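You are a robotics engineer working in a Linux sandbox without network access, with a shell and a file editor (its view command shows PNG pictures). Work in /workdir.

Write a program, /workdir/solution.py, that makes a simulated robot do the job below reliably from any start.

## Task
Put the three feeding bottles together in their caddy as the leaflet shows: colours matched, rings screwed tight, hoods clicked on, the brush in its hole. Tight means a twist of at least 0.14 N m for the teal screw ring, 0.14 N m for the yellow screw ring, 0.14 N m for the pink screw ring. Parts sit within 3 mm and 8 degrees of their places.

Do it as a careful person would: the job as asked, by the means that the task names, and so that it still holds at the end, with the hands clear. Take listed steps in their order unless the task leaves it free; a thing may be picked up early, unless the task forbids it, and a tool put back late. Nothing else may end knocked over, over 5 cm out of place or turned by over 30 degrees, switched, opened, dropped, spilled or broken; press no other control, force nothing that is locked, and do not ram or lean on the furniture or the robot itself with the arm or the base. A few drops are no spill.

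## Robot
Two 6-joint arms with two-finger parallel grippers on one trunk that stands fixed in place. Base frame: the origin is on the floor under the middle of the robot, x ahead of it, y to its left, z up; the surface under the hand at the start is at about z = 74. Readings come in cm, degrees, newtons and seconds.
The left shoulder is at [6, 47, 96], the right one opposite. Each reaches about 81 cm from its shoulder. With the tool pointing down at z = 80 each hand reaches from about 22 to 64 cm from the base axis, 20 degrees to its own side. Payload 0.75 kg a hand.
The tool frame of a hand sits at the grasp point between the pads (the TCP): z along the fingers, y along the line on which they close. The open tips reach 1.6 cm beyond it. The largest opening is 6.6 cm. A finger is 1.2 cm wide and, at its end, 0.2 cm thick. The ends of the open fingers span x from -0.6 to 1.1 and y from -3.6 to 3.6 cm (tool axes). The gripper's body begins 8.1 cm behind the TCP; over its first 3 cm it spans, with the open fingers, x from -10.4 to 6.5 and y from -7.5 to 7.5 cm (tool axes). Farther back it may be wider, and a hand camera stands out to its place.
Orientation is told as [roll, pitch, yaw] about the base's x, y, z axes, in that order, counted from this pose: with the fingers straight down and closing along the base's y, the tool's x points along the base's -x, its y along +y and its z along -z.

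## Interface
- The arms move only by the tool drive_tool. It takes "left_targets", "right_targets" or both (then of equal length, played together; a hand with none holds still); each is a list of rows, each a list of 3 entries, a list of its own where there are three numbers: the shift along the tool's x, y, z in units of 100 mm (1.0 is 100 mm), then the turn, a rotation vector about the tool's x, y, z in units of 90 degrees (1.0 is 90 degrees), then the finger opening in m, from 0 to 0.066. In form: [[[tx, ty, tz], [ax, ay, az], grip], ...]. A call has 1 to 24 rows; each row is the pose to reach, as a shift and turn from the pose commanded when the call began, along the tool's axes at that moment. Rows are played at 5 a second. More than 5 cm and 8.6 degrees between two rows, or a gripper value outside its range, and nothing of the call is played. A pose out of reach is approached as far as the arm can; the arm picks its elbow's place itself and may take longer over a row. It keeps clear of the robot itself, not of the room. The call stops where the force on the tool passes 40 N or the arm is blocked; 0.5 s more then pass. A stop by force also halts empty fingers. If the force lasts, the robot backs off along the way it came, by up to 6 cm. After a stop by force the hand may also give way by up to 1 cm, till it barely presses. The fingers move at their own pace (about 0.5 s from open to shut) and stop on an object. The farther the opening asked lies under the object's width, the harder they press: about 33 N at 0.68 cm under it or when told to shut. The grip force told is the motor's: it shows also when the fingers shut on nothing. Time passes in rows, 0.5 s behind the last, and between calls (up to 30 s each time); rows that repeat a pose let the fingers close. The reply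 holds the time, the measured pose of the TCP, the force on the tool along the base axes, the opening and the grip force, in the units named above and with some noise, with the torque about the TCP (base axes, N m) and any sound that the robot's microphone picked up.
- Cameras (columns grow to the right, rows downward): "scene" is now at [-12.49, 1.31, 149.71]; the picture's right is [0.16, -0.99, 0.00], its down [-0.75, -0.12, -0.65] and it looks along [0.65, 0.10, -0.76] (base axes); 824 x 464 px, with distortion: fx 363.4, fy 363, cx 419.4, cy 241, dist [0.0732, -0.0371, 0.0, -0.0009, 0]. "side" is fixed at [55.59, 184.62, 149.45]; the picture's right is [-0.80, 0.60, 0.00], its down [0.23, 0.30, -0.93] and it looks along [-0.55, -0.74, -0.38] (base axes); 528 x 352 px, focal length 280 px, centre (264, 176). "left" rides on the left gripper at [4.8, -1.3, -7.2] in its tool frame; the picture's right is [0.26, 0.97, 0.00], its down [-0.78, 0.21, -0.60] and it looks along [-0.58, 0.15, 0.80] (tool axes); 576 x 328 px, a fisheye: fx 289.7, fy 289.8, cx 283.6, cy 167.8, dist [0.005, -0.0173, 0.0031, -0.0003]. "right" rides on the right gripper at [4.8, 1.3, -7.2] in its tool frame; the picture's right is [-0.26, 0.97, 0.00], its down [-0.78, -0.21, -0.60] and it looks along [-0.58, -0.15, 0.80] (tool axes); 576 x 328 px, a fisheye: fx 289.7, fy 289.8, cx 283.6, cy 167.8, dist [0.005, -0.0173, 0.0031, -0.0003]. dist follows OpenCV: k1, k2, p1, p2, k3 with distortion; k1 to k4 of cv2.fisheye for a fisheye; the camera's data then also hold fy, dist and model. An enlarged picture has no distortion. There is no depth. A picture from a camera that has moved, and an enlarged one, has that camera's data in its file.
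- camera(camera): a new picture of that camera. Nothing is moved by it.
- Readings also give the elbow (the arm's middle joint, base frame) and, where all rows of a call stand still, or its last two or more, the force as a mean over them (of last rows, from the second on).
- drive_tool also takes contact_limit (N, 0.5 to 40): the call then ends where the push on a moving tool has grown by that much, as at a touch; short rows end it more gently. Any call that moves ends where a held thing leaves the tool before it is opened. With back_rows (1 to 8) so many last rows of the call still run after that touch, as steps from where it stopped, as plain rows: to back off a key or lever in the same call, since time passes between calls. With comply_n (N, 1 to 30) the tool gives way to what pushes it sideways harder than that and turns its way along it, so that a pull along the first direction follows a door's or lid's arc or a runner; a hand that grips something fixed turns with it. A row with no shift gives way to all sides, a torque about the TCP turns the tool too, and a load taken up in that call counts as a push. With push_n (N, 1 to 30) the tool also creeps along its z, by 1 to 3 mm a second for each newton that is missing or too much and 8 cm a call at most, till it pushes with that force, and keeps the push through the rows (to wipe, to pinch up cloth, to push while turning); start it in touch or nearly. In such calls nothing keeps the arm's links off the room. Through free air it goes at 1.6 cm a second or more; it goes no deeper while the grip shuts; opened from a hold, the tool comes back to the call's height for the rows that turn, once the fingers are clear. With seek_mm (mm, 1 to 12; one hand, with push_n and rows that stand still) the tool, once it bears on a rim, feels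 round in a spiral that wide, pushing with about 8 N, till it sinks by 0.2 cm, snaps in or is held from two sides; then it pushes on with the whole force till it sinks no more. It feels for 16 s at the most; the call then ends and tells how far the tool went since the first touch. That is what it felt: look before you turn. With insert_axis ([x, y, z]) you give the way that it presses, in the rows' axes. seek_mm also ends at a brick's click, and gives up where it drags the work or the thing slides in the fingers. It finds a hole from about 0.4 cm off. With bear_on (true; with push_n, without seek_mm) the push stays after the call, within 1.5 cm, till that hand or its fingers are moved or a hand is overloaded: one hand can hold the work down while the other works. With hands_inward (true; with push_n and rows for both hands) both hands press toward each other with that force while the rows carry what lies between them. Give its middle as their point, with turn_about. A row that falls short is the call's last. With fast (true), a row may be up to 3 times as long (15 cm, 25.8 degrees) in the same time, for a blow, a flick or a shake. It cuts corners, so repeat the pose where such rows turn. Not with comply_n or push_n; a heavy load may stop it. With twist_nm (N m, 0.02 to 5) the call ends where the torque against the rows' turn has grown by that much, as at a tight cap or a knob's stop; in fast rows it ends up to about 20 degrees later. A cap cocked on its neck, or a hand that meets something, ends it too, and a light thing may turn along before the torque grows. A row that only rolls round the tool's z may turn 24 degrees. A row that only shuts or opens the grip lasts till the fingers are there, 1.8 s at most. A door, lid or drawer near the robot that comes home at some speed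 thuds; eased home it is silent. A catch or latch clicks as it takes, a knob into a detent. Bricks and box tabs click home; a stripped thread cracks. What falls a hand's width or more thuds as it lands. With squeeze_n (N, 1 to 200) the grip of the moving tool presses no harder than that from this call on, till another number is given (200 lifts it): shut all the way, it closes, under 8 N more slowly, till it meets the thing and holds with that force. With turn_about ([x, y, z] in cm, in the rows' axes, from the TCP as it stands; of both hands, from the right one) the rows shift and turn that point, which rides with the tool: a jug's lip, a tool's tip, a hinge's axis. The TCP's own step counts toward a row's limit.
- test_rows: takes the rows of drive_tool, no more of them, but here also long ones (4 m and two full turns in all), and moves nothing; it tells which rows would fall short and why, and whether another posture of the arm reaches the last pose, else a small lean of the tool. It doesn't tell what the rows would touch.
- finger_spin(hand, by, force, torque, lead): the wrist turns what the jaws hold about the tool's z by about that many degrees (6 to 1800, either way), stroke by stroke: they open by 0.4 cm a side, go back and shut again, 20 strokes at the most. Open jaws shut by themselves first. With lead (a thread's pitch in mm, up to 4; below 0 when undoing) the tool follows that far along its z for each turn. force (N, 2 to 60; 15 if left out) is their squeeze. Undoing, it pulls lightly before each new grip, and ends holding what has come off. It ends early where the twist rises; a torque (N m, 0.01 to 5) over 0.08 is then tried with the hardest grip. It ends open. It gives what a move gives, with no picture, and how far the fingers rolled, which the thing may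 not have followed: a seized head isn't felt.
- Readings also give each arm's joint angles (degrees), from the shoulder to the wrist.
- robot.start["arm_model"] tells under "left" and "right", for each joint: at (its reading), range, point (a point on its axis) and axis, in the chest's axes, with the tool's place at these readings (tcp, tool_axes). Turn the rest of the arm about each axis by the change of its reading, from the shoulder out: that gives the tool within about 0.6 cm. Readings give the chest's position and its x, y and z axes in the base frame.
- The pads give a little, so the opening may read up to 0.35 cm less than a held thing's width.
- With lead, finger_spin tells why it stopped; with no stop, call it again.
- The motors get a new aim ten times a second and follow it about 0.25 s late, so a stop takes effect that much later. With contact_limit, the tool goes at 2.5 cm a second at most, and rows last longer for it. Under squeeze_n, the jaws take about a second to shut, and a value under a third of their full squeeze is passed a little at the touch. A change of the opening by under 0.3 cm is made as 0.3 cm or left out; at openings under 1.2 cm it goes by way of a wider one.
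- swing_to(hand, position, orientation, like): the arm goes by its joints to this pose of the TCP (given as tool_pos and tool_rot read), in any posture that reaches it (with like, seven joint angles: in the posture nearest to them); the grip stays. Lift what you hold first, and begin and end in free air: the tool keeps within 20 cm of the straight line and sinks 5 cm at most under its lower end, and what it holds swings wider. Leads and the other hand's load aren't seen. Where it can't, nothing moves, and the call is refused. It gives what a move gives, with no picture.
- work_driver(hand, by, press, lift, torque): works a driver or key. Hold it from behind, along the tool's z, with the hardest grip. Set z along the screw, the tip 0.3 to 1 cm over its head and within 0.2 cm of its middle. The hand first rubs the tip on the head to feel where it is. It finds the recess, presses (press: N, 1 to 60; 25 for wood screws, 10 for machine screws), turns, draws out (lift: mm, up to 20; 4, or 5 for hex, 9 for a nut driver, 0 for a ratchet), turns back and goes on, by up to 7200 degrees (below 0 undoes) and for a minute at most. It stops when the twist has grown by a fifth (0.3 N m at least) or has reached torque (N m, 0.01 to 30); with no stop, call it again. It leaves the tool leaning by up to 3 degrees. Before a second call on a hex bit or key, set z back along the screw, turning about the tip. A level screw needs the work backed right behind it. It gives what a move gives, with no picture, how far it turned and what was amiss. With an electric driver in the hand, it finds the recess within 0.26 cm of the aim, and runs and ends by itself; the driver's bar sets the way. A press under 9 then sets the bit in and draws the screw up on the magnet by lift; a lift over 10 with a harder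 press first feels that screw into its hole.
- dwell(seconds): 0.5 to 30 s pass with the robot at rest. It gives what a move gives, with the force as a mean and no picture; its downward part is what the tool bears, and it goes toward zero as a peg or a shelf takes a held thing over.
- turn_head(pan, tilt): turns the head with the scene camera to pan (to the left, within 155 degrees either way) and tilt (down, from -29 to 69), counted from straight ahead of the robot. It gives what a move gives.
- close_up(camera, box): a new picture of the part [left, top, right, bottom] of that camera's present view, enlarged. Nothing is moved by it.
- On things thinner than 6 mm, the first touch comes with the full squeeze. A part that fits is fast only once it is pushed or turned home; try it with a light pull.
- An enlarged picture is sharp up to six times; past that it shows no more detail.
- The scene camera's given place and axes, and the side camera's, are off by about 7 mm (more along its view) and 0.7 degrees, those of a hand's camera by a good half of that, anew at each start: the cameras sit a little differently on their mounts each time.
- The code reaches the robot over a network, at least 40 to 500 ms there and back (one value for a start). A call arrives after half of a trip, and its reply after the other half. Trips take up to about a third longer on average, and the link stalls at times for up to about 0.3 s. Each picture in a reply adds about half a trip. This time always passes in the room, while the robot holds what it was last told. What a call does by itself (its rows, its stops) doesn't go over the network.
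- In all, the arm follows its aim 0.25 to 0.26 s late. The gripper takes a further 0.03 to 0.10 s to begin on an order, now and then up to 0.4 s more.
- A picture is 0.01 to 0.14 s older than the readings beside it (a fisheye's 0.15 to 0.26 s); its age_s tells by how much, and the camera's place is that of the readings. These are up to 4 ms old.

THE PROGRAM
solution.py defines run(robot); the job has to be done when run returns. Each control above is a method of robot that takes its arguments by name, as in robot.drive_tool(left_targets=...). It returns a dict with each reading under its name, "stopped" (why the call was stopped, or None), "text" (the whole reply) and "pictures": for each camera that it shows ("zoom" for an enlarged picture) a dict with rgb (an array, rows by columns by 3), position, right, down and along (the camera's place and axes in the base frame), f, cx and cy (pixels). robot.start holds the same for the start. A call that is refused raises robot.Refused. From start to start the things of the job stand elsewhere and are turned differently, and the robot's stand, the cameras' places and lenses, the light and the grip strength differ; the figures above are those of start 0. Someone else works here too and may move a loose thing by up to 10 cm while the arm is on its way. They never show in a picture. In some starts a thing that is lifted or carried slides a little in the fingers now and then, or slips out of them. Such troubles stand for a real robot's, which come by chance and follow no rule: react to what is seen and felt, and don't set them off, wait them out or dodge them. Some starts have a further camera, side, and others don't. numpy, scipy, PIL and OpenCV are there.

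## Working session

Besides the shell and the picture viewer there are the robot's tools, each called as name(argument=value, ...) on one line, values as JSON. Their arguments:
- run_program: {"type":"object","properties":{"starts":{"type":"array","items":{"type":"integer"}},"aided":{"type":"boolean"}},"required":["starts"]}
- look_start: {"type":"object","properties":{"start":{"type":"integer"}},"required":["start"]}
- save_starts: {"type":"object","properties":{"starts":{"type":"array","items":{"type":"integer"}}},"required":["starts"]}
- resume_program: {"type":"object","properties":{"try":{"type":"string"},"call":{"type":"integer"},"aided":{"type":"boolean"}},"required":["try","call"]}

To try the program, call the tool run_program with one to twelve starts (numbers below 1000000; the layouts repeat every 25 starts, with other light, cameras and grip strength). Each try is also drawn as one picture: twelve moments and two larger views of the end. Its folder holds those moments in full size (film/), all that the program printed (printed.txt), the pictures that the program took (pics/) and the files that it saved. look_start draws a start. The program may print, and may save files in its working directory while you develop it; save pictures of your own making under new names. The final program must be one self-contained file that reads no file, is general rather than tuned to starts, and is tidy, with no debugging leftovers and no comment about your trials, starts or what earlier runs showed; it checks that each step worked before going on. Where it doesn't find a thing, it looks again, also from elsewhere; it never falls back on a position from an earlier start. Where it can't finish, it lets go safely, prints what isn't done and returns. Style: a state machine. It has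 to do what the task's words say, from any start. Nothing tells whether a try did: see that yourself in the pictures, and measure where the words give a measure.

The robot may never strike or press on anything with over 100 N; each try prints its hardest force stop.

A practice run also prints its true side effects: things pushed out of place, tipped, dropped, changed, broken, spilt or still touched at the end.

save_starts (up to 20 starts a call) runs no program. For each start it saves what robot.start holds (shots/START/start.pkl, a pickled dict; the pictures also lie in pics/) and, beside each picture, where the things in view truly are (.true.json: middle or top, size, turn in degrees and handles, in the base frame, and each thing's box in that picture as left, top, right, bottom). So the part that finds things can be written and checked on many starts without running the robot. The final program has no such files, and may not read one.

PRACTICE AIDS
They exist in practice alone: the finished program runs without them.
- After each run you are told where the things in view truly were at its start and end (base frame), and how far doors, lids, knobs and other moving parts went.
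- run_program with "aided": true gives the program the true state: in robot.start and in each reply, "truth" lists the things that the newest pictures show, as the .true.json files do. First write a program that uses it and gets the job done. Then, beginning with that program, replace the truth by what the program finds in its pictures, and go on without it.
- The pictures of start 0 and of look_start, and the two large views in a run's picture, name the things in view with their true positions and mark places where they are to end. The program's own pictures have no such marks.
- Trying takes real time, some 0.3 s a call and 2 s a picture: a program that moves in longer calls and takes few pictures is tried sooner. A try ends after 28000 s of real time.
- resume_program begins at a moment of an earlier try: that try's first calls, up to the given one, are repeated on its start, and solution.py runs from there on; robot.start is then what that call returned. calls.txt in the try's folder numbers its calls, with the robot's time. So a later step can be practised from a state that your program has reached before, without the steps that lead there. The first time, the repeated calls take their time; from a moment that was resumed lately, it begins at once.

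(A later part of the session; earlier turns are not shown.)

```bash
cd /workdir && cat src/f_plan.py; cat src/a_geom.py
```

```text
# ---------------------------------------------------------------- planning

def hand_balls(arm, opening):
    """Balls (x, y, z, radius) in tool axes that fill the hand; those of its body include a margin."""
    balls = []
    for z in (1.47, 1.0, 0.35, -0.6, -1.9, -3.6):
        back, inner, front, outer = finger_section(z)
        radius = (outer - inner) / 2
        balls += [[x, side * (opening / 2 + inner + radius), z, radius]
                  for x in np.linspace(back + radius, front - radius, 3) for side in (1, -1)]
    balls += [[x, side * (opening / 2 + 1.6), -6.3, 1.8] for x in (-1.6, 0.6) for side in (1, -1)]
    balls += [[x, y, -9.2, 2.0] for x in (-2.3, 1.3) for y in np.linspace(-6.3, 6.3, 7)]
    balls += [[5.1, -1.3 * arm.side, -7.5, 2.3], [3.8, -1.3 * arm.side, -10, 2.3]]
    balls += [[x, 0, -11.4, 3.4] for x in (-9.7, -7, -4)] + [[0, 0, z, 4.2] for z in (-13, -16.5, -20)]
    return np.array(balls)


class Hold:
    """A way to hold a part. The fingers close across its axis; slant is their angle from that axis.

    Their tips reach past the axis by depth. Where they come from the part's top they stay above its
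    height low, from its bottom under high; with low equal to high they aim at that height."""

    def __init__(self, slant, roll, low, high, depth, width, play, cost, seats):
        axes = pointing(0, slant, roll)
        reach = depth * math.cos(math.radians(slant)) + 0.65 * math.sin(math.radians(slant)) * np.sign(90.1 - slant)
        self.height = (low if slant <= 90 else high) + reach * (low != high)
        self.tool = pose(axes, self.height * UP - axes @ [0.2, 0, 1.6 - depth])
        self.slant, self.roll, self.width, self.cost, self.seats = slant, roll, width, cost, seats
        self.opening = min(width + play, FULL_OPENING)


def holds_on(low, high, depth, width, slants, best, cost=0.0, seats=(0, 180), play=1.8):
    return [Hold(slant, roll, low, high, depth, width, play, cost + abs(slant - best) / 25 + roll / 180,
                 roll in seats and slant < 80) for slant in slants for roll in (0, 180)]


def tight_holds(heights, width, slants, depth=0.5):
    return [hold for height in heights
            for hold in holds_on(height, height, depth, width, range(*slants, 5), 90, 3.0, (), 1.0)]


STEEP = (0, 15, 25, 35, 45, 55, 65)
HOLDS = {
    "bottle": (holds_on(4.9, 8.0, 1.5, 5.4, (25, 35, 45, 55, 65, 75, 90, 105, 120, 135), 40, seats=[0])
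               + holds_on(2.5, 5.0, 1.2, 5.4, (45, 60, 75, 90, 105, 120, 130, 140), 90, 0.5, ())),
    "vent": (holds_on(6.56, 7.5, 0.7, VENT_CAP, STEEP, 25, play=1.1)
             + holds_on(6.35, 6.35, 0.7, 4.0, (30, 45, 60, 75, 90, 105, 120, 135), 75, 1.0, (), 1.4)
             + holds_on(3.6, 3.6, 0.5, 0.8, (70, 80, 90, 100, 110, 120, 135), 90, 1.5, (), 1.3)),
    "teat": (holds_on(0.7, 1.4, 0.9, TEAT_WIDTH, STEEP, 25)
             + holds_on(0.15, 0.15, 0.7, 4.04, (60, 75, 90, 105, 120, 135), 100, 2.0, (), 1.4)),
    "ring": holds_on(0.35, 2.0, 0.9, 5.16, STEEP + (115, 135, 150), 25),
    "hood": holds_on(0.6, 3.0, 1.0, 5.1, STEEP + (115, 135, 150), 25),
    "brush": holds_on(4.0, 6.0, 1.2, 1.2, (35, 45, 55, 65, 75, 90, 110, 130), 45),
}
# Shallower holds for getting a part out of a tight corner.
TIGHT_HOLDS = {
    "bottle": tight_holds((2.0, 4.0, 7.0), 5.4, (30, 150), 0.8),
    "vent": (tight_holds([7.3], VENT_CAP, (20, 70)) + tight_holds([6.35], 4.0, (20, 150))
             + tight_holds((2.5, 3.5, 4.2), 0.8, (55, 145), 0.4)),
    "teat": tight_holds([1.2], TEAT_WIDTH, (0, 70)) + tight_holds([0.15], 4.04, (40, 170)),
    "ring": tight_holds([1.55], 5.16, (0, 180)) + tight_holds([2.55], 4.4, (20, 60), 0.4),
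    "hood": tight_holds((1.6, 2.2), 5.1, (0, 180), 0.6),
    "brush": tight_holds((3.0, 5.0), 1.2, (40, 140)),
}
TURNING_HOLDS = holds_on(0.35, 2.0, 1.1, 5.16, range(0, 75, 10), 0, play=1.0)
PUSHING_HOLDS = holds_on(4.25, 5.0, 0, 0, STEEP, 0, play=0)
STROKE_STEP, STROKE_ROWS = 7.5, 16
STANDOFF, LIFT = 7.0, 3.0
# The tilts at which a part may be set down on its way; the second, for a part that is not upright now.
RELAY_RESTS = {"bottle": (0, 90), "vent": (75,), "teat": (0, 113), "ring": (0, 90), "hood": (0, 90), "brush": (88,)}
RELAY_COST = 6.0
WHOLE_BOTTLE = Shape([(0, 0), (2.7, 0), (2.7, 14), (1.7, 15.4), (0, 15.4)])


class Planner:
    """Chooses holds, places to set a part down on its way, and paths."""

    def __init__(self, scene, arms):
        self.scene, self.arms = scene, arms

    def grasp_cost(self, arm, hold, tools, part, place, rise, leeway=0.0):
        """How awkward it is to take or leave a part at a place from these tool poses; infinite if it cannot be."""
        cost = np.full(len(tools), np.inf)
        able = np.flatnonzero((tools[:, 2, 2] < leeway - 0.2) & (arm.ease(tools) > -3 * leeway))
        if len(able):
            tools, balls = tools[able], hand_balls(arm, hold.opening)
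            ease = arm.ease(np.stack([tools, backed(tools, STANDOFF), shifted(tools, rise * UP)])).min(0)
            points = apply(np.stack([backed(tools, d) for d in (0, 1.5, 3.5, 6)]), balls[:, :3])
            room = (self.scene.clearance(points, [part, "table", "mat"]) - balls[:, 3]).min((0, 2))
            own = (BODIES[part.kind].distance(apply(inverse(place), points)) - balls[:, 3]).min((0, 2))
            ground = (self.scene.height(points[0]) - balls[:, 3]).min(1)
            awkward = (6 * np.maximum(1 - room, 0) ** 2 + 8 * np.maximum(0.25 - ground, 0)
                       + 20 * np.maximum(0.08 - own, 0) + np.maximum(1 - ease, 0)
                       + abs(arm.joints_for(tools)[0][:, 3]) / 80 + 2 * abs(tools[:, 2, 1]))
            possible = (ease > -3 * leeway) & (np.min([room, ground, own], 0) > -0.25 - leeway)
            cost[able] = np.where(possible, awkward, np.inf)
        return cost

    def grasps(self, part, place, holds, rise=LIFT, step=10):
        """For each arm and hold, the least cost of a grasp at a place."""
        around = place @ pose(about(2, np.arange(0, 360, step)))
        return np.array([[self.grasp_cost(arm, hold, around @ hold.tool, part, place, rise).min() + hold.cost / 2
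                          for hold in holds] for arm in self.arms])

    def grasp(self, arm, hold, part, place, rise=LIFT, near=None):
        """The best tool pose for a hold at a place; with near, one that differs little from that pose."""
        tools = place @ pose(about(2, np.arange(0, 360, 2.5))) @ hold.tool
        cost = self.grasp_cost(arm, hold, tools, part, place, rise, 0.15)
        if near is not None:
            cost += norm(turn_of(tools[:, :3, :3] @ near[:3, :3].T)) / 12
        if not np.isfinite(cost.min()):
            raise Setback(f"there is no room for the {arm.name} hand at the {part}")
        return tools[cost.argmin()]

    def widest(self, arm, tool, part, least):
        """The widest opening with which the fingers have as much room round a part as with the least."""
        tools, openings = np.stack([backed(tool, d) for d in (0, 1.5, 3.5)]), np.linspace(FULL_OPENING, least, 5)
        rooms = []
        for opening in openings:
            balls = hand_balls(arm, opening)
            ground = self.scene.height(apply(tool, balls[:, :3])) - balls[:, 3]
            rooms.append([min(self.room(balls, tools, [part, "table", "mat"]).min(), 0.8), min(ground.min(), 0.3)])
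        return openings[np.argmax(np.all(np.array(rooms) > np.array(rooms[-1]) - 0.05, 1))]

    def best_hold(self, part, holds):
        """The arm and the hold that serve best at a part where it is."""
        costs = self.grasps(part, part.pose, holds)
        i, j = np.unravel_index(costs.argmin(), costs.shape)
        return self.arms[i], holds[j]

    def resting_place(self, arm, hold, part, origin):
        """A free place on which a held part can be put down as it is held, or else the one it came from."""
        places = self.free_places(part, 8)
        costs = [self.grasps(part, place, [hold])[self.arms.index(arm), 0] for place in places]
        return places[np.argmin(costs)] if np.isfinite(min(costs, default=np.inf)) else origin

    def stroke(self, ring):
        """The best arm and hold for turning a ring, and the tool poses of its longest clockwise stroke."""
        around = ring.pose @ pose(about(2, -np.arange(0, 360, STROKE_STEP)))
        best, most = None, 0
        for arm, hold in itertools.product(self.arms, TURNING_HOLDS):
            tools = around @ hold.tool
            fine = (self.grasp_cost(arm, hold, tools, ring, ring.pose, -1.5) < 3) & (arm.ease(tools) > 0.5)
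            fine &= abs(arm.joints_for(tools)[0][:, 4]) > 25
            runs = np.cumprod([np.roll(fine, -k) for k in range(STROKE_ROWS + 1)], 0).sum(0)
            firsts = np.flatnonzero(runs == runs.max())
            merit = STROKE_STEP * (runs.max() - 1) - hold.slant - hold.roll / 9
            if runs.max() > 4 and (best is None or merit > most):
                best, most = (arm, hold, np.roll(tools, -firsts[len(firsts) // 2], 0)[:runs.max()]), merit
        if best is None:
            raise Setback(f"there is no room to turn the {ring}")
        return best

    def openings(self, part):
        """The holds that come into question for a part as it lies, and their costs for each arm."""
        holds = HOLDS[part.kind]
        costs = self.grasps(part, part.pose, holds, step=5)
        if costs.min() > 5:
            tight = self.grasps(part, part.pose, TIGHT_HOLDS[part.kind], step=5)
            best = np.argsort(tight.min(0))[:10]
            holds, costs = holds + [TIGHT_HOLDS[part.kind][k] for k in best], np.c_[costs, tight[:, best]]
        return holds, costs

    def free_places(self, part, count=5):
        """Poses in which a part can be set down with room round it."""
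        scene = self.scene
        spots = np.array([scene.spot(x, y) for x in np.arange(-17, 2, 2.0) for y in np.arange(-32, 29, 2.0)])
        room = scene.clearance(spots + UP, [part, "table", "mat"], 8.0)
        merit = room - 0.04 * norm((spots - [40, 0, 0])[:, :2])
        places, upright = [], part.pose[2, 2] > 0.7 and part.kind != "bottle"
        for _ in range(count):
            best = np.argmax(merit)
            merit[norm(spots - spots[best]) < 9] = -np.inf
            for tilt in RELAY_RESTS[part.kind][:1 if upright else 2]:
                for azimuth in range(0, 360, 30) if tilt else [0]:
                    place = resting(part.kind, spots[best], tilt, azimuth)
                    skin = apply(place, SKINS[part.kind])
                    if (scene.clearance(skin, [part, "table", "mat"]).min() > 1.0
                            and scene.local(skin)[:, 0].min() > MAT_LOW[0]):
                        places.append(place)
        return places

    def walled_in(self, part, seats):
        """Whether the bottles, once they stand at their seats, would be in the way of taking a part."""
        posts, now = self.scene.posts, self.openings(part)[1].min()
        self.scene.posts = posts + [(WHOLE_BOTTLE, seat) for seat in seats]
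        later = self.openings(part)[1].min()
        self.scene.posts = posts
        return later > now + 2

    def first_move(self, part, seat, rise, shunned, aside=False):
        """The first move of the cheapest way to a seat: (arm, hold, place to put the part), or None.

        shunned lists the arms and holds that have failed. With aside, that move only sets the part down in the open."""
        holds, start = self.openings(part)
        start += [[shunned.count((arm, hold)) * 3 for hold in holds] for arm in self.arms]
        places = [seat]
        costs = [self.grasps(part, seat, holds, rise) + [0 if hold.seats else np.inf for hold in holds]]
        if aside or (start + costs[0]).min() > RELAY_COST + 2:
            places += self.free_places(part)
            costs += [self.grasps(part, place, holds) for place in places[1:]]
        costs = np.array(costs)
        steps = (costs[:, None] + costs[None]).min((2, 3)) + RELAY_COST
        onward = np.r_[0, np.full(len(places) - 1, np.inf)]
        for _ in range(3):
            onward = np.minimum(onward, (steps + onward).min(1))
        total = start + costs + onward[:, None, None]
        total[0] += np.inf if aside else 0
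        k, i, j = np.unravel_index(total.argmin(), total.shape)
        return (self.arms[i], holds[j], places[k]) if np.isfinite(total.min()) else None

    # -- paths and places to look from

    def room(self, balls, tools, without=()):
        """How near balls that ride with the tool come to anything, for each tool pose."""
        return (self.scene.clearance(apply(tools, balls[:, :3]), without) - balls[:, 3]).min(-1)

    def route(self, arm, goal, balls, without=()):
        """Joint angles to pass on the way to a goal. The arm rears up at the shoulder as far as it needs to."""
        start, end = arm.q, arm.joints_for(goal)[0]
        ends = self.room(balls, arm.tool_at(np.array([start, end])), without)
        rear = np.array([0, -1.0, 0, 0, 0, 0])
        best, most = None, -np.inf
        for first, last in sorted(itertools.product((0, 5, 11, 18, 27, 38, 50), repeat=2), key=sum):
            corners = [start] + [start + first * rear] * (first > 0) + [end + last * rear] * (last > 0) + [end]
            tools = arm.tool_at(np.vstack([np.linspace(a, b, int(abs(b - a).max() / 2.5) + 2)
                                           for a, b in zip(corners, corners[1:])]))
            away = norm(tools[:, None, :3, 3] - tools[[0, -1], :3, 3])
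            wanted = np.minimum((np.minimum(ends, 1.0) - 0.3 + 0.15 * away).min(1), 1.5)
            spare = (self.room(balls, tools, without) - wanted).min()
            if spare > most:
                best, most = corners[1:], spare
            if spare > 0:
                break
        return best

    def viewpoints(self, arm, target, distances, balls, rolls=(0,), without=()):
        """Tool poses with room round them that look at a target, and the camera's places there."""
        tools = np.vstack([looking_at(arm, target, distance, np.arange(-180, 180, 10), tilt, roll)
                           for distance in distances for tilt in range(0, 70, 10) for roll in rolls])
        tools = tools[(arm.ease(tools) > 0.3) & (abs(arm.joints_for(tools)[0][:, 3]) < 70)]
        tools = tools[self.room(balls, tools, without) > 1.5]
        return tools, (tools @ arm.camera_mount())[:, :3, 3]

    def lookouts(self, arm, tool, balls, target, without=()):
        """Tool poses much like one, with room round them, that have a target somewhere in their picture."""
        sights = unit([[x, y, 1] for x in (-0.45, 0, 0.45) for y in (-0.7, -0.35, 0, 0.35, 0.7)])
        targets = apply(arm.mount, np.vstack([distance * sights for distance in (19, 26)]))
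        tools = np.vstack([pose(axes, target - targets @ axes.T)
                           for axes in tool[:3, :3] @ about(1, np.array([-30, -15, 0, 15, 30]))])
        tools = tools[(arm.ease(tools) > 0.3) & (tools[:, 2, 2] < -0.2)]
        return tools[self.room(balls, tools, without) > 1.2] if len(tools) else tools

    def overview(self, arm, target, distance, swing, slope=0.6):
        """A tool pose that looks down on a target from the arm's side of it, swung round it by an angle."""
        for farther in (0, -6, 6, 14, 24):
            tools, eyes = self.viewpoints(arm, target, [distance + farther], hand_balls(arm, arm.gap))
            if len(tools):
                outward = about(2, swing) @ unit((target - arm.shoulder) * [1, 1, 0])
                return tools[np.argmin(angle(target - eyes, slope * outward - UP))]
        raise Setback(f"the {arm.name} hand finds no place to look from")
import collections
import contextlib
import copy
import functools
import itertools
import math

import cv2
import numpy as np
from scipy.ndimage import map_coordinates
from scipy.spatial.transform import Rotation

# Lengths are in cm and angles in degrees. A pose is a 4 x 4 matrix in the base frame.
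UP = np.array([0.0, 0.0, 1.0])
TOOL_DOWN = np.diag([-1.0, 1.0, -1.0])
HANDS = ("left", "right")


# ---------------------------------------------------------------- geometry

def unit(v):
    v = np.asarray(v, float)
    return v / np.maximum(np.linalg.norm(v, axis=-1, keepdims=True), 1e-12)


def norm(v):
    return np.linalg.norm(v, axis=-1)


def angle(a, b):
    return np.degrees(np.arccos(np.clip(np.sum(unit(a) * unit(b), -1), -1, 1)))


def turn(vector):
    """Rotation matrix of a rotation vector."""
    return Rotation.from_rotvec(vector, degrees=True).as_matrix()


def turn_of(matrix):
    return Rotation.from_matrix(matrix).as_rotvec(degrees=True)


def about(axis, degrees):
    """Rotation matrices about coordinate axis 0, 1 or 2."""
    a = np.radians(degrees)
    i, j = (axis + 1) % 3, (axis + 2) % 3
    m = np.zeros(np.shape(a) + (3, 3))
    m[..., axis, axis] = 1
    m[..., i, i] = m[..., j, j] = np.cos(a)
    m[..., j, i] = np.sin(a)
    m[..., i, j] = -np.sin(a)
    return m


def aligning(a, b):
    """The least rotation that takes direction a to direction b."""
    axis = np.cross(a, b)
    if norm(axis) < 1e-9:
        axis = frame_on(a)[:, 0]
    return turn(unit(axis) * angle(a, b))


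def frame_on(z):
    """Some rotation matrix whose third column is z."""
    z = unit(z)
    x = unit(np.cross([0, 1, 0] if abs(z[1]) < 0.9 else [1, 0, 0], z))
    return np.c_[x, np.cross(z, x), z]


def pose(rotation=np.eye(3), position=(0, 0, 0)):
    rotation, position = np.asarray(rotation, float), np.asarray(position, float)
    m = np.zeros(np.broadcast_shapes(rotation.shape[:-2], position.shape[:-1]) + (4, 4))
    m[..., :3, :3], m[..., :3, 3], m[..., 3, 3] = rotation, position, 1
    return m


def inverse(m):
    back = np.swapaxes(m[..., :3, :3], -1, -2)
    return pose(back, -(back @ m[..., :3, 3:])[..., 0])


def apply(m, points):
    """Points (n x 3) moved by one pose or by a stack of poses."""
    return points @ np.swapaxes(m[..., :3, :3], -1, -2) + m[..., None, :3, 3]


def shifted(m, shift):
    out = m.copy()
    out[..., :3, 3] += shift
    return out


def backed(m, distance):
    """The tool pose drawn back along its own fingers."""
    return shifted(m, -distance * m[..., :3, 2])


def nudged(m, step):
    """The pose shifted by step[:3] and turned about its origin by step[3:]."""
    return pose(turn(step[3:]) @ m[:3, :3], m[:3, 3] + step[:3])


def between(a, b, shares):
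    shares = np.asarray(shares, float)[:, None]
    spin = turn_of(b[:3, :3] @ a[:3, :3].T)
    return pose(turn(shares * spin) @ a[:3, :3], a[:3, 3] + shares * (b[:3, 3] - a[:3, 3]))


def gap_between(a, b):
    """Distance and angle between two poses."""
    return norm(a[:3, 3] - b[:3, 3]), norm(turn_of(a[:3, :3].T @ b[:3, :3]))


def pointing(azimuth, tilt, roll=0.0):
    """Tool axes with the fingers tilted from straight down toward an azimuth."""
    return about(2, azimuth) @ about(1, -np.asarray(tilt)) @ TOOL_DOWN @ about(2, roll)


def gauss_newton(residuals, x, rounds, step=1e-3):
    """Least squares by numeric derivatives; gives the solution and its information matrix."""
    x = np.array(x, float)
    for _ in range(rounds):
        r = residuals(x)
        jac = np.array([residuals(x + step * e) - r for e in np.eye(len(x))]).T / step
        info = jac.T @ jac
        x -= np.linalg.solve(info + 1e-9 * np.eye(len(x)), jac.T @ r)
    return x, info
```

```bash
cd /workdir && ls runs | tail -15; cat tmp/lg.py; cat tmp/t35.py; cat tmp/t39.py; for s in 44 46; do echo == $s; grep -n -B6 -A3 "steps farther" runs/021_start$s*/notes.txt | cut -c1-220; done
```

```text
020_start39
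020_start40
021_start41
021_start42
021_start43
021_start44
021_start45
021_start46
021_start47
021_start48
021_start49
021_start54
021_start55
021_start56
022_start45
from ld import *
import re,os,zlib,io
_dev=open('/workdir/src/x_dev.py').read()
exec(_dev[_dev.index('class Pk'):_dev.index('View.__getstate__')])
class Tap: pass
class Log:
    def __init__(s,run,st):
        s.dir=sorted(glob.glob(f'/workdir/runs/{int(run):03d}_start{st}')+glob.glob(f'/workdir/runs/{int(run):03d}_start{st}_*'))[0];s.d=pickle.load(open(s.dir+'/log.pkl','rb'));s.st=st
        s.robot=Rb();s.robot.start=s.d['start'];s.calls={c[0]:c for c in s.d['log']}
        s.files=dict(zip(list(s.d['views'])[::-1],sorted(glob.glob(s.dir+'/pics/*_zoom.png'),key=lambda f:-int(os.path.basename(f).split('_')[0]))))
    def job(s,n=None,name=None):
        global TAP;TAP=s.robot
        sn=[x for x in s.d['snaps'] if (n is None or x[0]<=n) and (name is None or x[2]==name)][-1]
        return Uk(io.BytesIO(zlib.decompress(sn[3]))).load()
    def view(s,n,job,own=False):
        e=s.d['views'][n];v=View.__new__(View);v.arm=job.arms[HANDS.index(e['hand'])];v.lens=e['lens'];v.q=e['q'];v.gap=e['gap'];v.outlines={};v.tints={};v.number=n
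        v.rgb=cv2.imread(s.files[n])[:,:,::-1].copy()
        if own: v.arm.calibration=e['cal']
        v.update();return v
    def views(s,a,b,job): return [s.view(n,job) for n in s.d['views'] if a<n<=b]
    def span(s,name,k=0):
        S=s.d['snaps'];i=[i for i,x in enumerate(S) if x[2]==name][k];return S[i][0],S[i+1][0]
def brief(sc,T,tol=.6,atol=8):
    b=[t for k,c,t in T if k=='brush'][0]['centre'];off=sc.caddy[:3,3]-[b[0]+15,b[1]+14.8,78];out=[]
    for p in sc.parts:
        if p.pose is None: out.append(f'{p}: LOST');continue
        t=min([t for k,cc,t in T if k==p.kind and cc==p.paint],key=lambda t:norm(t['centre']-cen(p)))
        e=cen(p)-t['centre']-off;a=angle(p.pose[:3,2],UP)
        if norm(e)>tol or abs(a-t['tilt'])>atol: out.append(f"{p}: {e.round(1)} {a:.0f}/{t['tilt']}")
    return f'off {off[:2]} '+'; '.join(out)
def things(r,kind=None,paint=None):
    return [t for t in r.get('truth',[]) if t['name'].split()[-1] in ('bottle','tube','teat','ring','hood','brush') and (kind is None or kind_of(t['name'])[0]==kind) and (paint is None or kind_of(t['name'])[1]==paint)]
def nearest(r,kind,paint,p):
    T=things(r,kind,paint); return min(T,key=lambda t:norm(t['centre']-p)) if T else None
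def offset(L):
    j=L.job(name='choose');b=[t for c in L.d['log'][:150] for t in things(c[3],'brush')][0]['centre']
    return np.array([b[0]+15,b[1]+14.8,78])-j.scene.frame[:3,3]
def noted(L,key):
    for line in L.d['notes']:
        w=line.split('] ',1)[1]
        if w.startswith(key): yield int(line[1:].split()[0]),w
from lg import *
# calls in a range: t35.py run start from to kind
L=Log(sys.argv[1],sys.argv[2]);off=offset(L);kind=sys.argv[5]
for n in range(int(sys.argv[3]),int(sys.argv[4])+1):
    _,name,kw,r=L.calls[n];j=L.job(n);a=j.arm;h=a.name
    if h+'_tool_pos' not in r: continue
    a.note(r);T=things(r,kind);t=min(T,key=lambda t:norm(t['centre']-off-a.tool[:3,3])) if T else None
    print(n,name[:5],{k:v for k,v in kw.items() if not k.endswith('targets')},r['time'],a.tool[:3,3].round(2),'gap',a.gap,r[h+'_grasp_force'],'F',r[h+'_contact_force'],(r['stopped'] or '')[-30:],r.get('heard',''),t and ((np.array(t['centre'])-off).round(2),t['tilt']))
from lg import *
rows=[]
for run,sts in [(int(a.split(':')[0]),a.split(':')[1].split(',')) for a in sys.argv[1:]]:
  for st in sts:
    L=Log(run,st);off=offset(L);N=L.d['notes']
    for i,line in enumerate(N):
        n=int(line[1:].split()[0]);w=line.split('] ',1)[1]
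        if w.startswith('line up') and 'peck 0.4' in N[i+1]:
            j=L.job(n-1);p=j.part
            if p.kind!='ring': continue
            r=L.calls[n][3];seat=j.place[:3,3]+off
            g=[nearest(r,k,c,seat+4*UP) for k,c in (('ring',p.paint),('teat',None),('vent',None),('bottle',None))]
            if not all(g): continue
            c=[np.array(x['centre'])[:2] for x in g]
            r2=L.calls[n+1][3];g2=[nearest(r2,k,cc,seat+4*UP) for k,cc in (('ring',p.paint),('teat',None),('vent',None),('bottle',None))]
            lag=float(N[i+1].split('lag ')[1].split()[0]);lag2=float(N[i+2].split('lag ')[1].split()[0]) if 'peck' in N[i+2] else 9
            rows.append((int(st),n,norm(c[0]-c[1]),norm(c[0]-c[2]),norm(c[1]-c[2]),norm(c[1]-c[3]),lag,lag2,g[0]['tilt'],g2[0]['centre'][2] if g2[0] else 0,g2[0]['tilt'] if g2[0] else 0,g2[1]['tilt'] if g2[1] else 0))
R=np.array(rows);ok=(R[:,6]<=.4)&(R[:,7]<=.4)
for col,name in ((2,'ring-teat'),(3,'ring-vent'),(4,'teat-vent'),(5,'teat-bottle')):
    print(name,[(round(float(v),2),int(ok[abs(R[:,col]-v)<.005].sum()),int((abs(R[:,col]-v)<.005).sum())) for v in np.unique(R[:,col].round(2))])
print(R[~ok&(R[:,0]!=45)].round(2));print(R[R[:,0]==45][:22].round(2))
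== 44
205-[493 1078s] move tan teat left 15 0 2.96 hole 1 [53.38 12.26 86.8 ]
206-[493 1078s] STATE inspect tan teat
207-[496 1084s] follow tan teat [30.97 42.25 74.84] [-0.17  0.14  0.98] moved [-0.11 -0.17  0.08] share 0.29 cover 0.72 sight 1.00
208-[499 1092s] follow tan teat [30.83 42.55 74.85] [-0.22  0.02  0.98] moved [-0.24  0.07  0.01] share 0.38 cover 0.87 sight 1.00
209-[499 1092s] STATE take tan teat
210-[502 1096s] follow tan teat [31.   42.56 74.93] [-0.46 -0.02  0.89] moved [-0.31 -0.06 -0.1 ] share 0.70 cover 0.95 sight 1.00
211:[503 1096s] SETBACK row 1 steps farther than a row can; nothing moved
212-[503 1096s] STATE recover tan teat
213-[506 1104s] STATE search tan teat
214-[513 1123s] search tan teat True [30.13 42.45 76.62] lost []
--
336-[790 1728s] STATE inspect pink ring
337-[793 1736s] other way up 0.68 against 0.95
338-[793 1736s] follow pink ring [43.8  -4.72 75.03] [0.   0.04 1.  ] moved [ 0.   -0.05 -0.02] share 0.95 cover 0.92 sight 1.00
339-[796 1743s] follow pink ring [43.8  -4.67 75.06] [0.01 0.01 1.  ] moved [0.   0.01 0.04] share 0.74 cover 0.74 sight 1.00
340-[796 1743s] STATE take pink ring
341-[799 1747s] follow pink ring [43.81 -4.66 75.08] [ 0.   -0.01  1.  ] moved [ 0.   -0.    0.02] share 0.77 cover 0.98 sight 0.99
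342:[805 1755s] SETBACK row 1 steps farther than a row can; nothing moved
343-[805 1755s] STATE recover pink ring
344-[808 1762s] STATE search pink ring
345-[814 1776s] search pink ring True [44.1  -4.96 76.49] lost []
== 46
208-[549 997s] move tan teat right 25 0 2.96 hole 2 [53.78 -1.46 86.8 ]
209-[549 997s] STATE inspect tan teat
210-[554 1012s] follow tan teat [31.64  8.52 74.85] [-0.3   0.    0.95] moved [-0.32  0.05  0.28] share 0.69 cover 0.92 sight 1.00
211-[557 1018s] follow tan teat [31.56  8.52 75.  ] [-0.4  -0.03  0.92] moved [-0.27 -0.07  0.08] share 0.67 cover 0.91 sight 0.99
212-[557 1018s] STATE take tan teat
213-[560 1021s] follow tan teat [31.57  8.52 75.  ] [-0.49  0.01  0.87] moved [-0.17  0.07 -0.09] share 0.73 cover 0.96 sight 1.00
214:[561 1021s] SETBACK row 1 steps farther than a row can; nothing moved
215-[561 1021s] STATE recover tan teat
216-[564 1027s] STATE search tan teat
217-[572 1047s] search tan teat True [30.62  8.45 76.53] lost []
```

```bash
cd /workdir/tmp && export OMP_NUM_THREADS=1 OPENBLAS_NUM_THREADS=1; python3 t35.py 21 44 799 804 ring; sed -n 196,222p ../runs/021_start44*/notes.txt | cut -c1-200; python3 t35.py 21 44 493 502 teat; sed -n 200,224p ../runs/021_start46*/notes.txt | cut -c1-200; python3 t35.py 21 46 554 560 teat
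```

```text
800 drive {} 1749.2 [42.8  -4.68 80.73] gap 6.6 0.1 F [-6.3, 11.5, 9.8]   (array([43.7 , -4.56, 76.38]), 0)
801 drive {} 1750.4 [42.77 -4.78 80.71] gap 6.6 0.0 F [1.0, -0.9, 15.2]   (array([43.7 , -4.56, 76.38]), 0)
802 drive {} 1752.8 [43.83 -5.91 80.83] gap 6.6 0.1 F [-11.7, 18.2, 24.3]   (array([44.  , -4.86, 76.38]), 0)
803 drive {} 1754.2 [43.76 -5.96 80.92] gap 6.6 0.0 F [-2.9, 5.0, 5.6] d pose is now the measured one  (array([44.  , -4.86, 76.38]), 0)
804 swing {'hand': 'left', 'position': [43.81916573198365, -7.429114007935608, 83.20888967175732], 'orientation': [-5.794009046745092, -28.916773689281065, -6.290240526091694], 'like': [60.988286364403926, 60.979109981363926, 0.0, 38.126069066276024, -22.604663894962783, 60.41856255983459, 60.89999999999999]} 1755.4 [43.73 -5.97 80.97] gap 6.6 0.1 F [1.6, -3.0, 2.4]   (array([44.  , -4.86, 76.38]), 0)
[474 1040s] follow tan teat [30.74 42.58 74.88] [-0.43 -0.    0.9 ] moved [-0.01  0.01 -0.03] share 0.89 cover 1.00 sight 1.00
[474 1040s] STATE take tan teat
[477 1044s] follow tan teat [30.74 42.59 74.87] [-0.44 -0.01  0.9 ] moved [-0.01  0.01 -0.01] share 0.89 cover 0.98 sight 1.00
[481 1052s] gripped 2.75 of 2.96 miss 0.11 [ 0.03 -0.03 -0.04]
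[483 1055s] SETBACK the left arm was stopped: stopped in row 4 (left hand): the held thing left the tool; the commanded pose is now the measured one
[483 1055s] STATE recover tan teat
[486 1061s] STATE search tan teat
[493 1078s] search tan teat True [30.74 42.69 76.73] lost []
[493 1078s] STATE choose tan teat
[493 1078s] move tan teat left 15 0 2.96 hole 1 [53.38 12.26 86.8 ]
[493 1078s] STATE inspect tan teat
[496 1084s] follow tan teat [30.97 42.25 74.84] [-0.17  0.14  0.98] moved [-0.11 -0.17  0.08] share 0.29 cover 0.72 sight 1.00
[499 1092s] follow tan teat [30.83 42.55 74.85] [-0.22  0.02  0.98] moved [-0.24  0.07  0.01] share 0.38 cover 0.87 sight 1.00
[499 1092s] STATE take tan teat
[502 1096s] follow tan teat [31.   42.56 74.93] [-0.46 -0.02  0.89] moved [-0.31 -0.06 -0.1 ] share 0.70 cover 0.95 sight 1.00
[503 1096s] SETBACK row 1 steps farther than a row can; nothing moved
[503 1096s] STATE recover tan teat
[506 1104s] STATE search tan teat
[513 1123s] search tan teat True [30.13 42.45 76.62] lost []
[513 1123s] STATE choose tan teat
[513 1123s] move tan teat left 35 0 2.96 hole 1 [53.38 12.26 86.8 ]
[513 1123s] STATE inspect tan teat
[517 1136s] follow tan teat [31.03 42.44 74.9 ] [-0.5  -0.01  0.87] moved [-0.09 -0.02  0.02] share 0.89 cover 0.85 sight 1.00
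[520 1143s] follow tan teat [31.03 42.52 75.  ] [-0.5  -0.01  0.87] moved [-0.01  0.08  0.1 ] share 0.85 cover 0.98 sight 1.00
[520 1143s] STATE take tan teat
[523 1147s] follow tan teat [31.02 42.52 75.01] [-0.5  -0.01  0.87] moved [-0.  0.  0.] share 0.87 cover 0.99 sight 1.00
[528 1155s] gripped 2.75 of 2.96 miss 0.07 [ 0.03  0.01 -0.03]
494 drive {} 1083.1 [30.79 35.36 85.14] gap 6.6 0.0 F [-3.7, 4.3, 1.6]   (array([30.3 , 42.64, 76.78]), 30)
495 dwell {'seconds': 0.5} 1084.5 [30.82 35.33 85.14] gap 6.6 0.1 F [-2.8, 3.1, 2.2]   (array([30.3 , 42.64, 76.78]), 30)
497 drive {} 1090.2 [30.87 42.36 84.25] gap 6.6 0.1 F [6.4, -1.7, -1.6]   (array([30.3 , 42.64, 76.78]), 30)
498 dwell {'seconds': 0.5} 1091.7 [30.85 42.35 84.25] gap 6.6 0.0 F [5.9, -0.9, -1.7]   (array([30.3 , 42.64, 76.78]), 30)
500 drive {} 1094.5 [30.32 41.9  80.55] gap 6.6 0.1 F [0.6, -0.5, 3.7]   (array([30.3 , 42.64, 76.78]), 30)
501 dwell {'seconds': 0.5} 1096.0 [30.29 41.92 80.44] gap 6.6 0.1 F [1.1, -0.5, 3.8]   (array([30.3 , 42.64, 76.78]), 30)
[542 987s] in hand [0.92 0.   2.31] [-0.43  0.02 -0.9 ] moved [ 0.05 -0.02  0.06] 2.7 share 0.79 gap 2.74
[542 987s] STATE insert tan teat
[543 990s] line up [ 0.    0.06 -0.  ] 0.4041399485546293 0.2487067161564551
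[544 992s] peck 0.3 miss 0 lag 0.14 [ 0.05 -0.08  0.44] [-0.1, -0.5, 3.2]
[545 992s] peck 0.0 miss 0 lag 0.06 [ 0.02 -0.05  0.06] [2.6, -2.6, 2.1]
[545 992s] STATE release tan teat
[549 997s] in place? tan teat [ 0.12 -0.13 -0.08] across 0.08 tilt 0.8 share 0.86 cover 0.99 sight 1.00
[549 997s] STATE choose tan teat
[549 997s] move tan teat right 25 0 2.96 hole 2 [53.78 -1.46 86.8 ]
[549 997s] STATE inspect tan teat
[554 1012s] follow tan teat [31.64  8.52 74.85] [-0.3   0.    0.95] moved [-0.32  0.05  0.28] share 0.69 cover 0.92 sight 1.00
[557 1018s] follow tan teat [31.56  8.52 75.  ] [-0.4  -0.03  0.92] moved [-0.27 -0.07  0.08] share 0.67 cover 0.91 sight 0.99
[557 1018s] STATE take tan teat
[560 1021s] follow tan teat [31.57  8.52 75.  ] [-0.49  0.01  0.87] moved [-0.17  0.07 -0.09] share 0.73 cover 0.96 sight 1.00
[561 1021s] SETBACK row 1 steps farther than a row can; nothing moved
[561 1021s] STATE recover tan teat
[564 1027s] STATE search tan teat
[572 1047s] search tan teat True [30.62  8.45 76.53] lost []
[572 1047s] STATE choose tan teat
[572 1047s] move tan teat left 35 0 2.96 hole 2 [53.78 -1.46 86.8 ]
[572 1047s] STATE inspect tan teat
[576 1056s] follow tan teat [31.57  8.37 74.86] [-0.47  0.02  0.88] moved [ 0.   -0.03  0.1 ] share 0.87 cover 0.95 sight 1.00
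[579 1062s] follow tan teat [31.54  8.47 74.9 ] [-0.46  0.02  0.89] moved [0.   0.08 0.06] share 0.69 cover 0.92 sight 1.00
[579 1062s] STATE take tan teat
[582 1065s] follow tan teat [31.52  8.48 74.93] [-0.47  0.    0.88] moved [-0.03 -0.01  0.02] share 0.70 cover 0.97 sight 1.00
555 drive {} 1016.9 [28.77  5.66 83.41] gap 6.6 0.0 F [3.7, 9.2, -3.7]   (array([30.63,  8.55, 76.73]), 29)
556 dwell {'seconds': 0.5} 1018.0 [28.76  5.65 83.43] gap 6.6 0.0 F [3.1, 9.1, -3.3]   (array([30.63,  8.55, 76.73]), 29)
558 drive {} 1019.8 [29.53  6.92 80.02] gap 6.6 0.0 F [-2.8, -7.0, 2.8]   (array([30.63,  8.55, 76.73]), 29)
559 dwell {'seconds': 0.5} 1021.0 [29.53  6.99 80.06] gap 6.6 0.1 F [-1.6, -4.0, 3.1]   (array([30.63,  8.55, 76.73]), 29)
```

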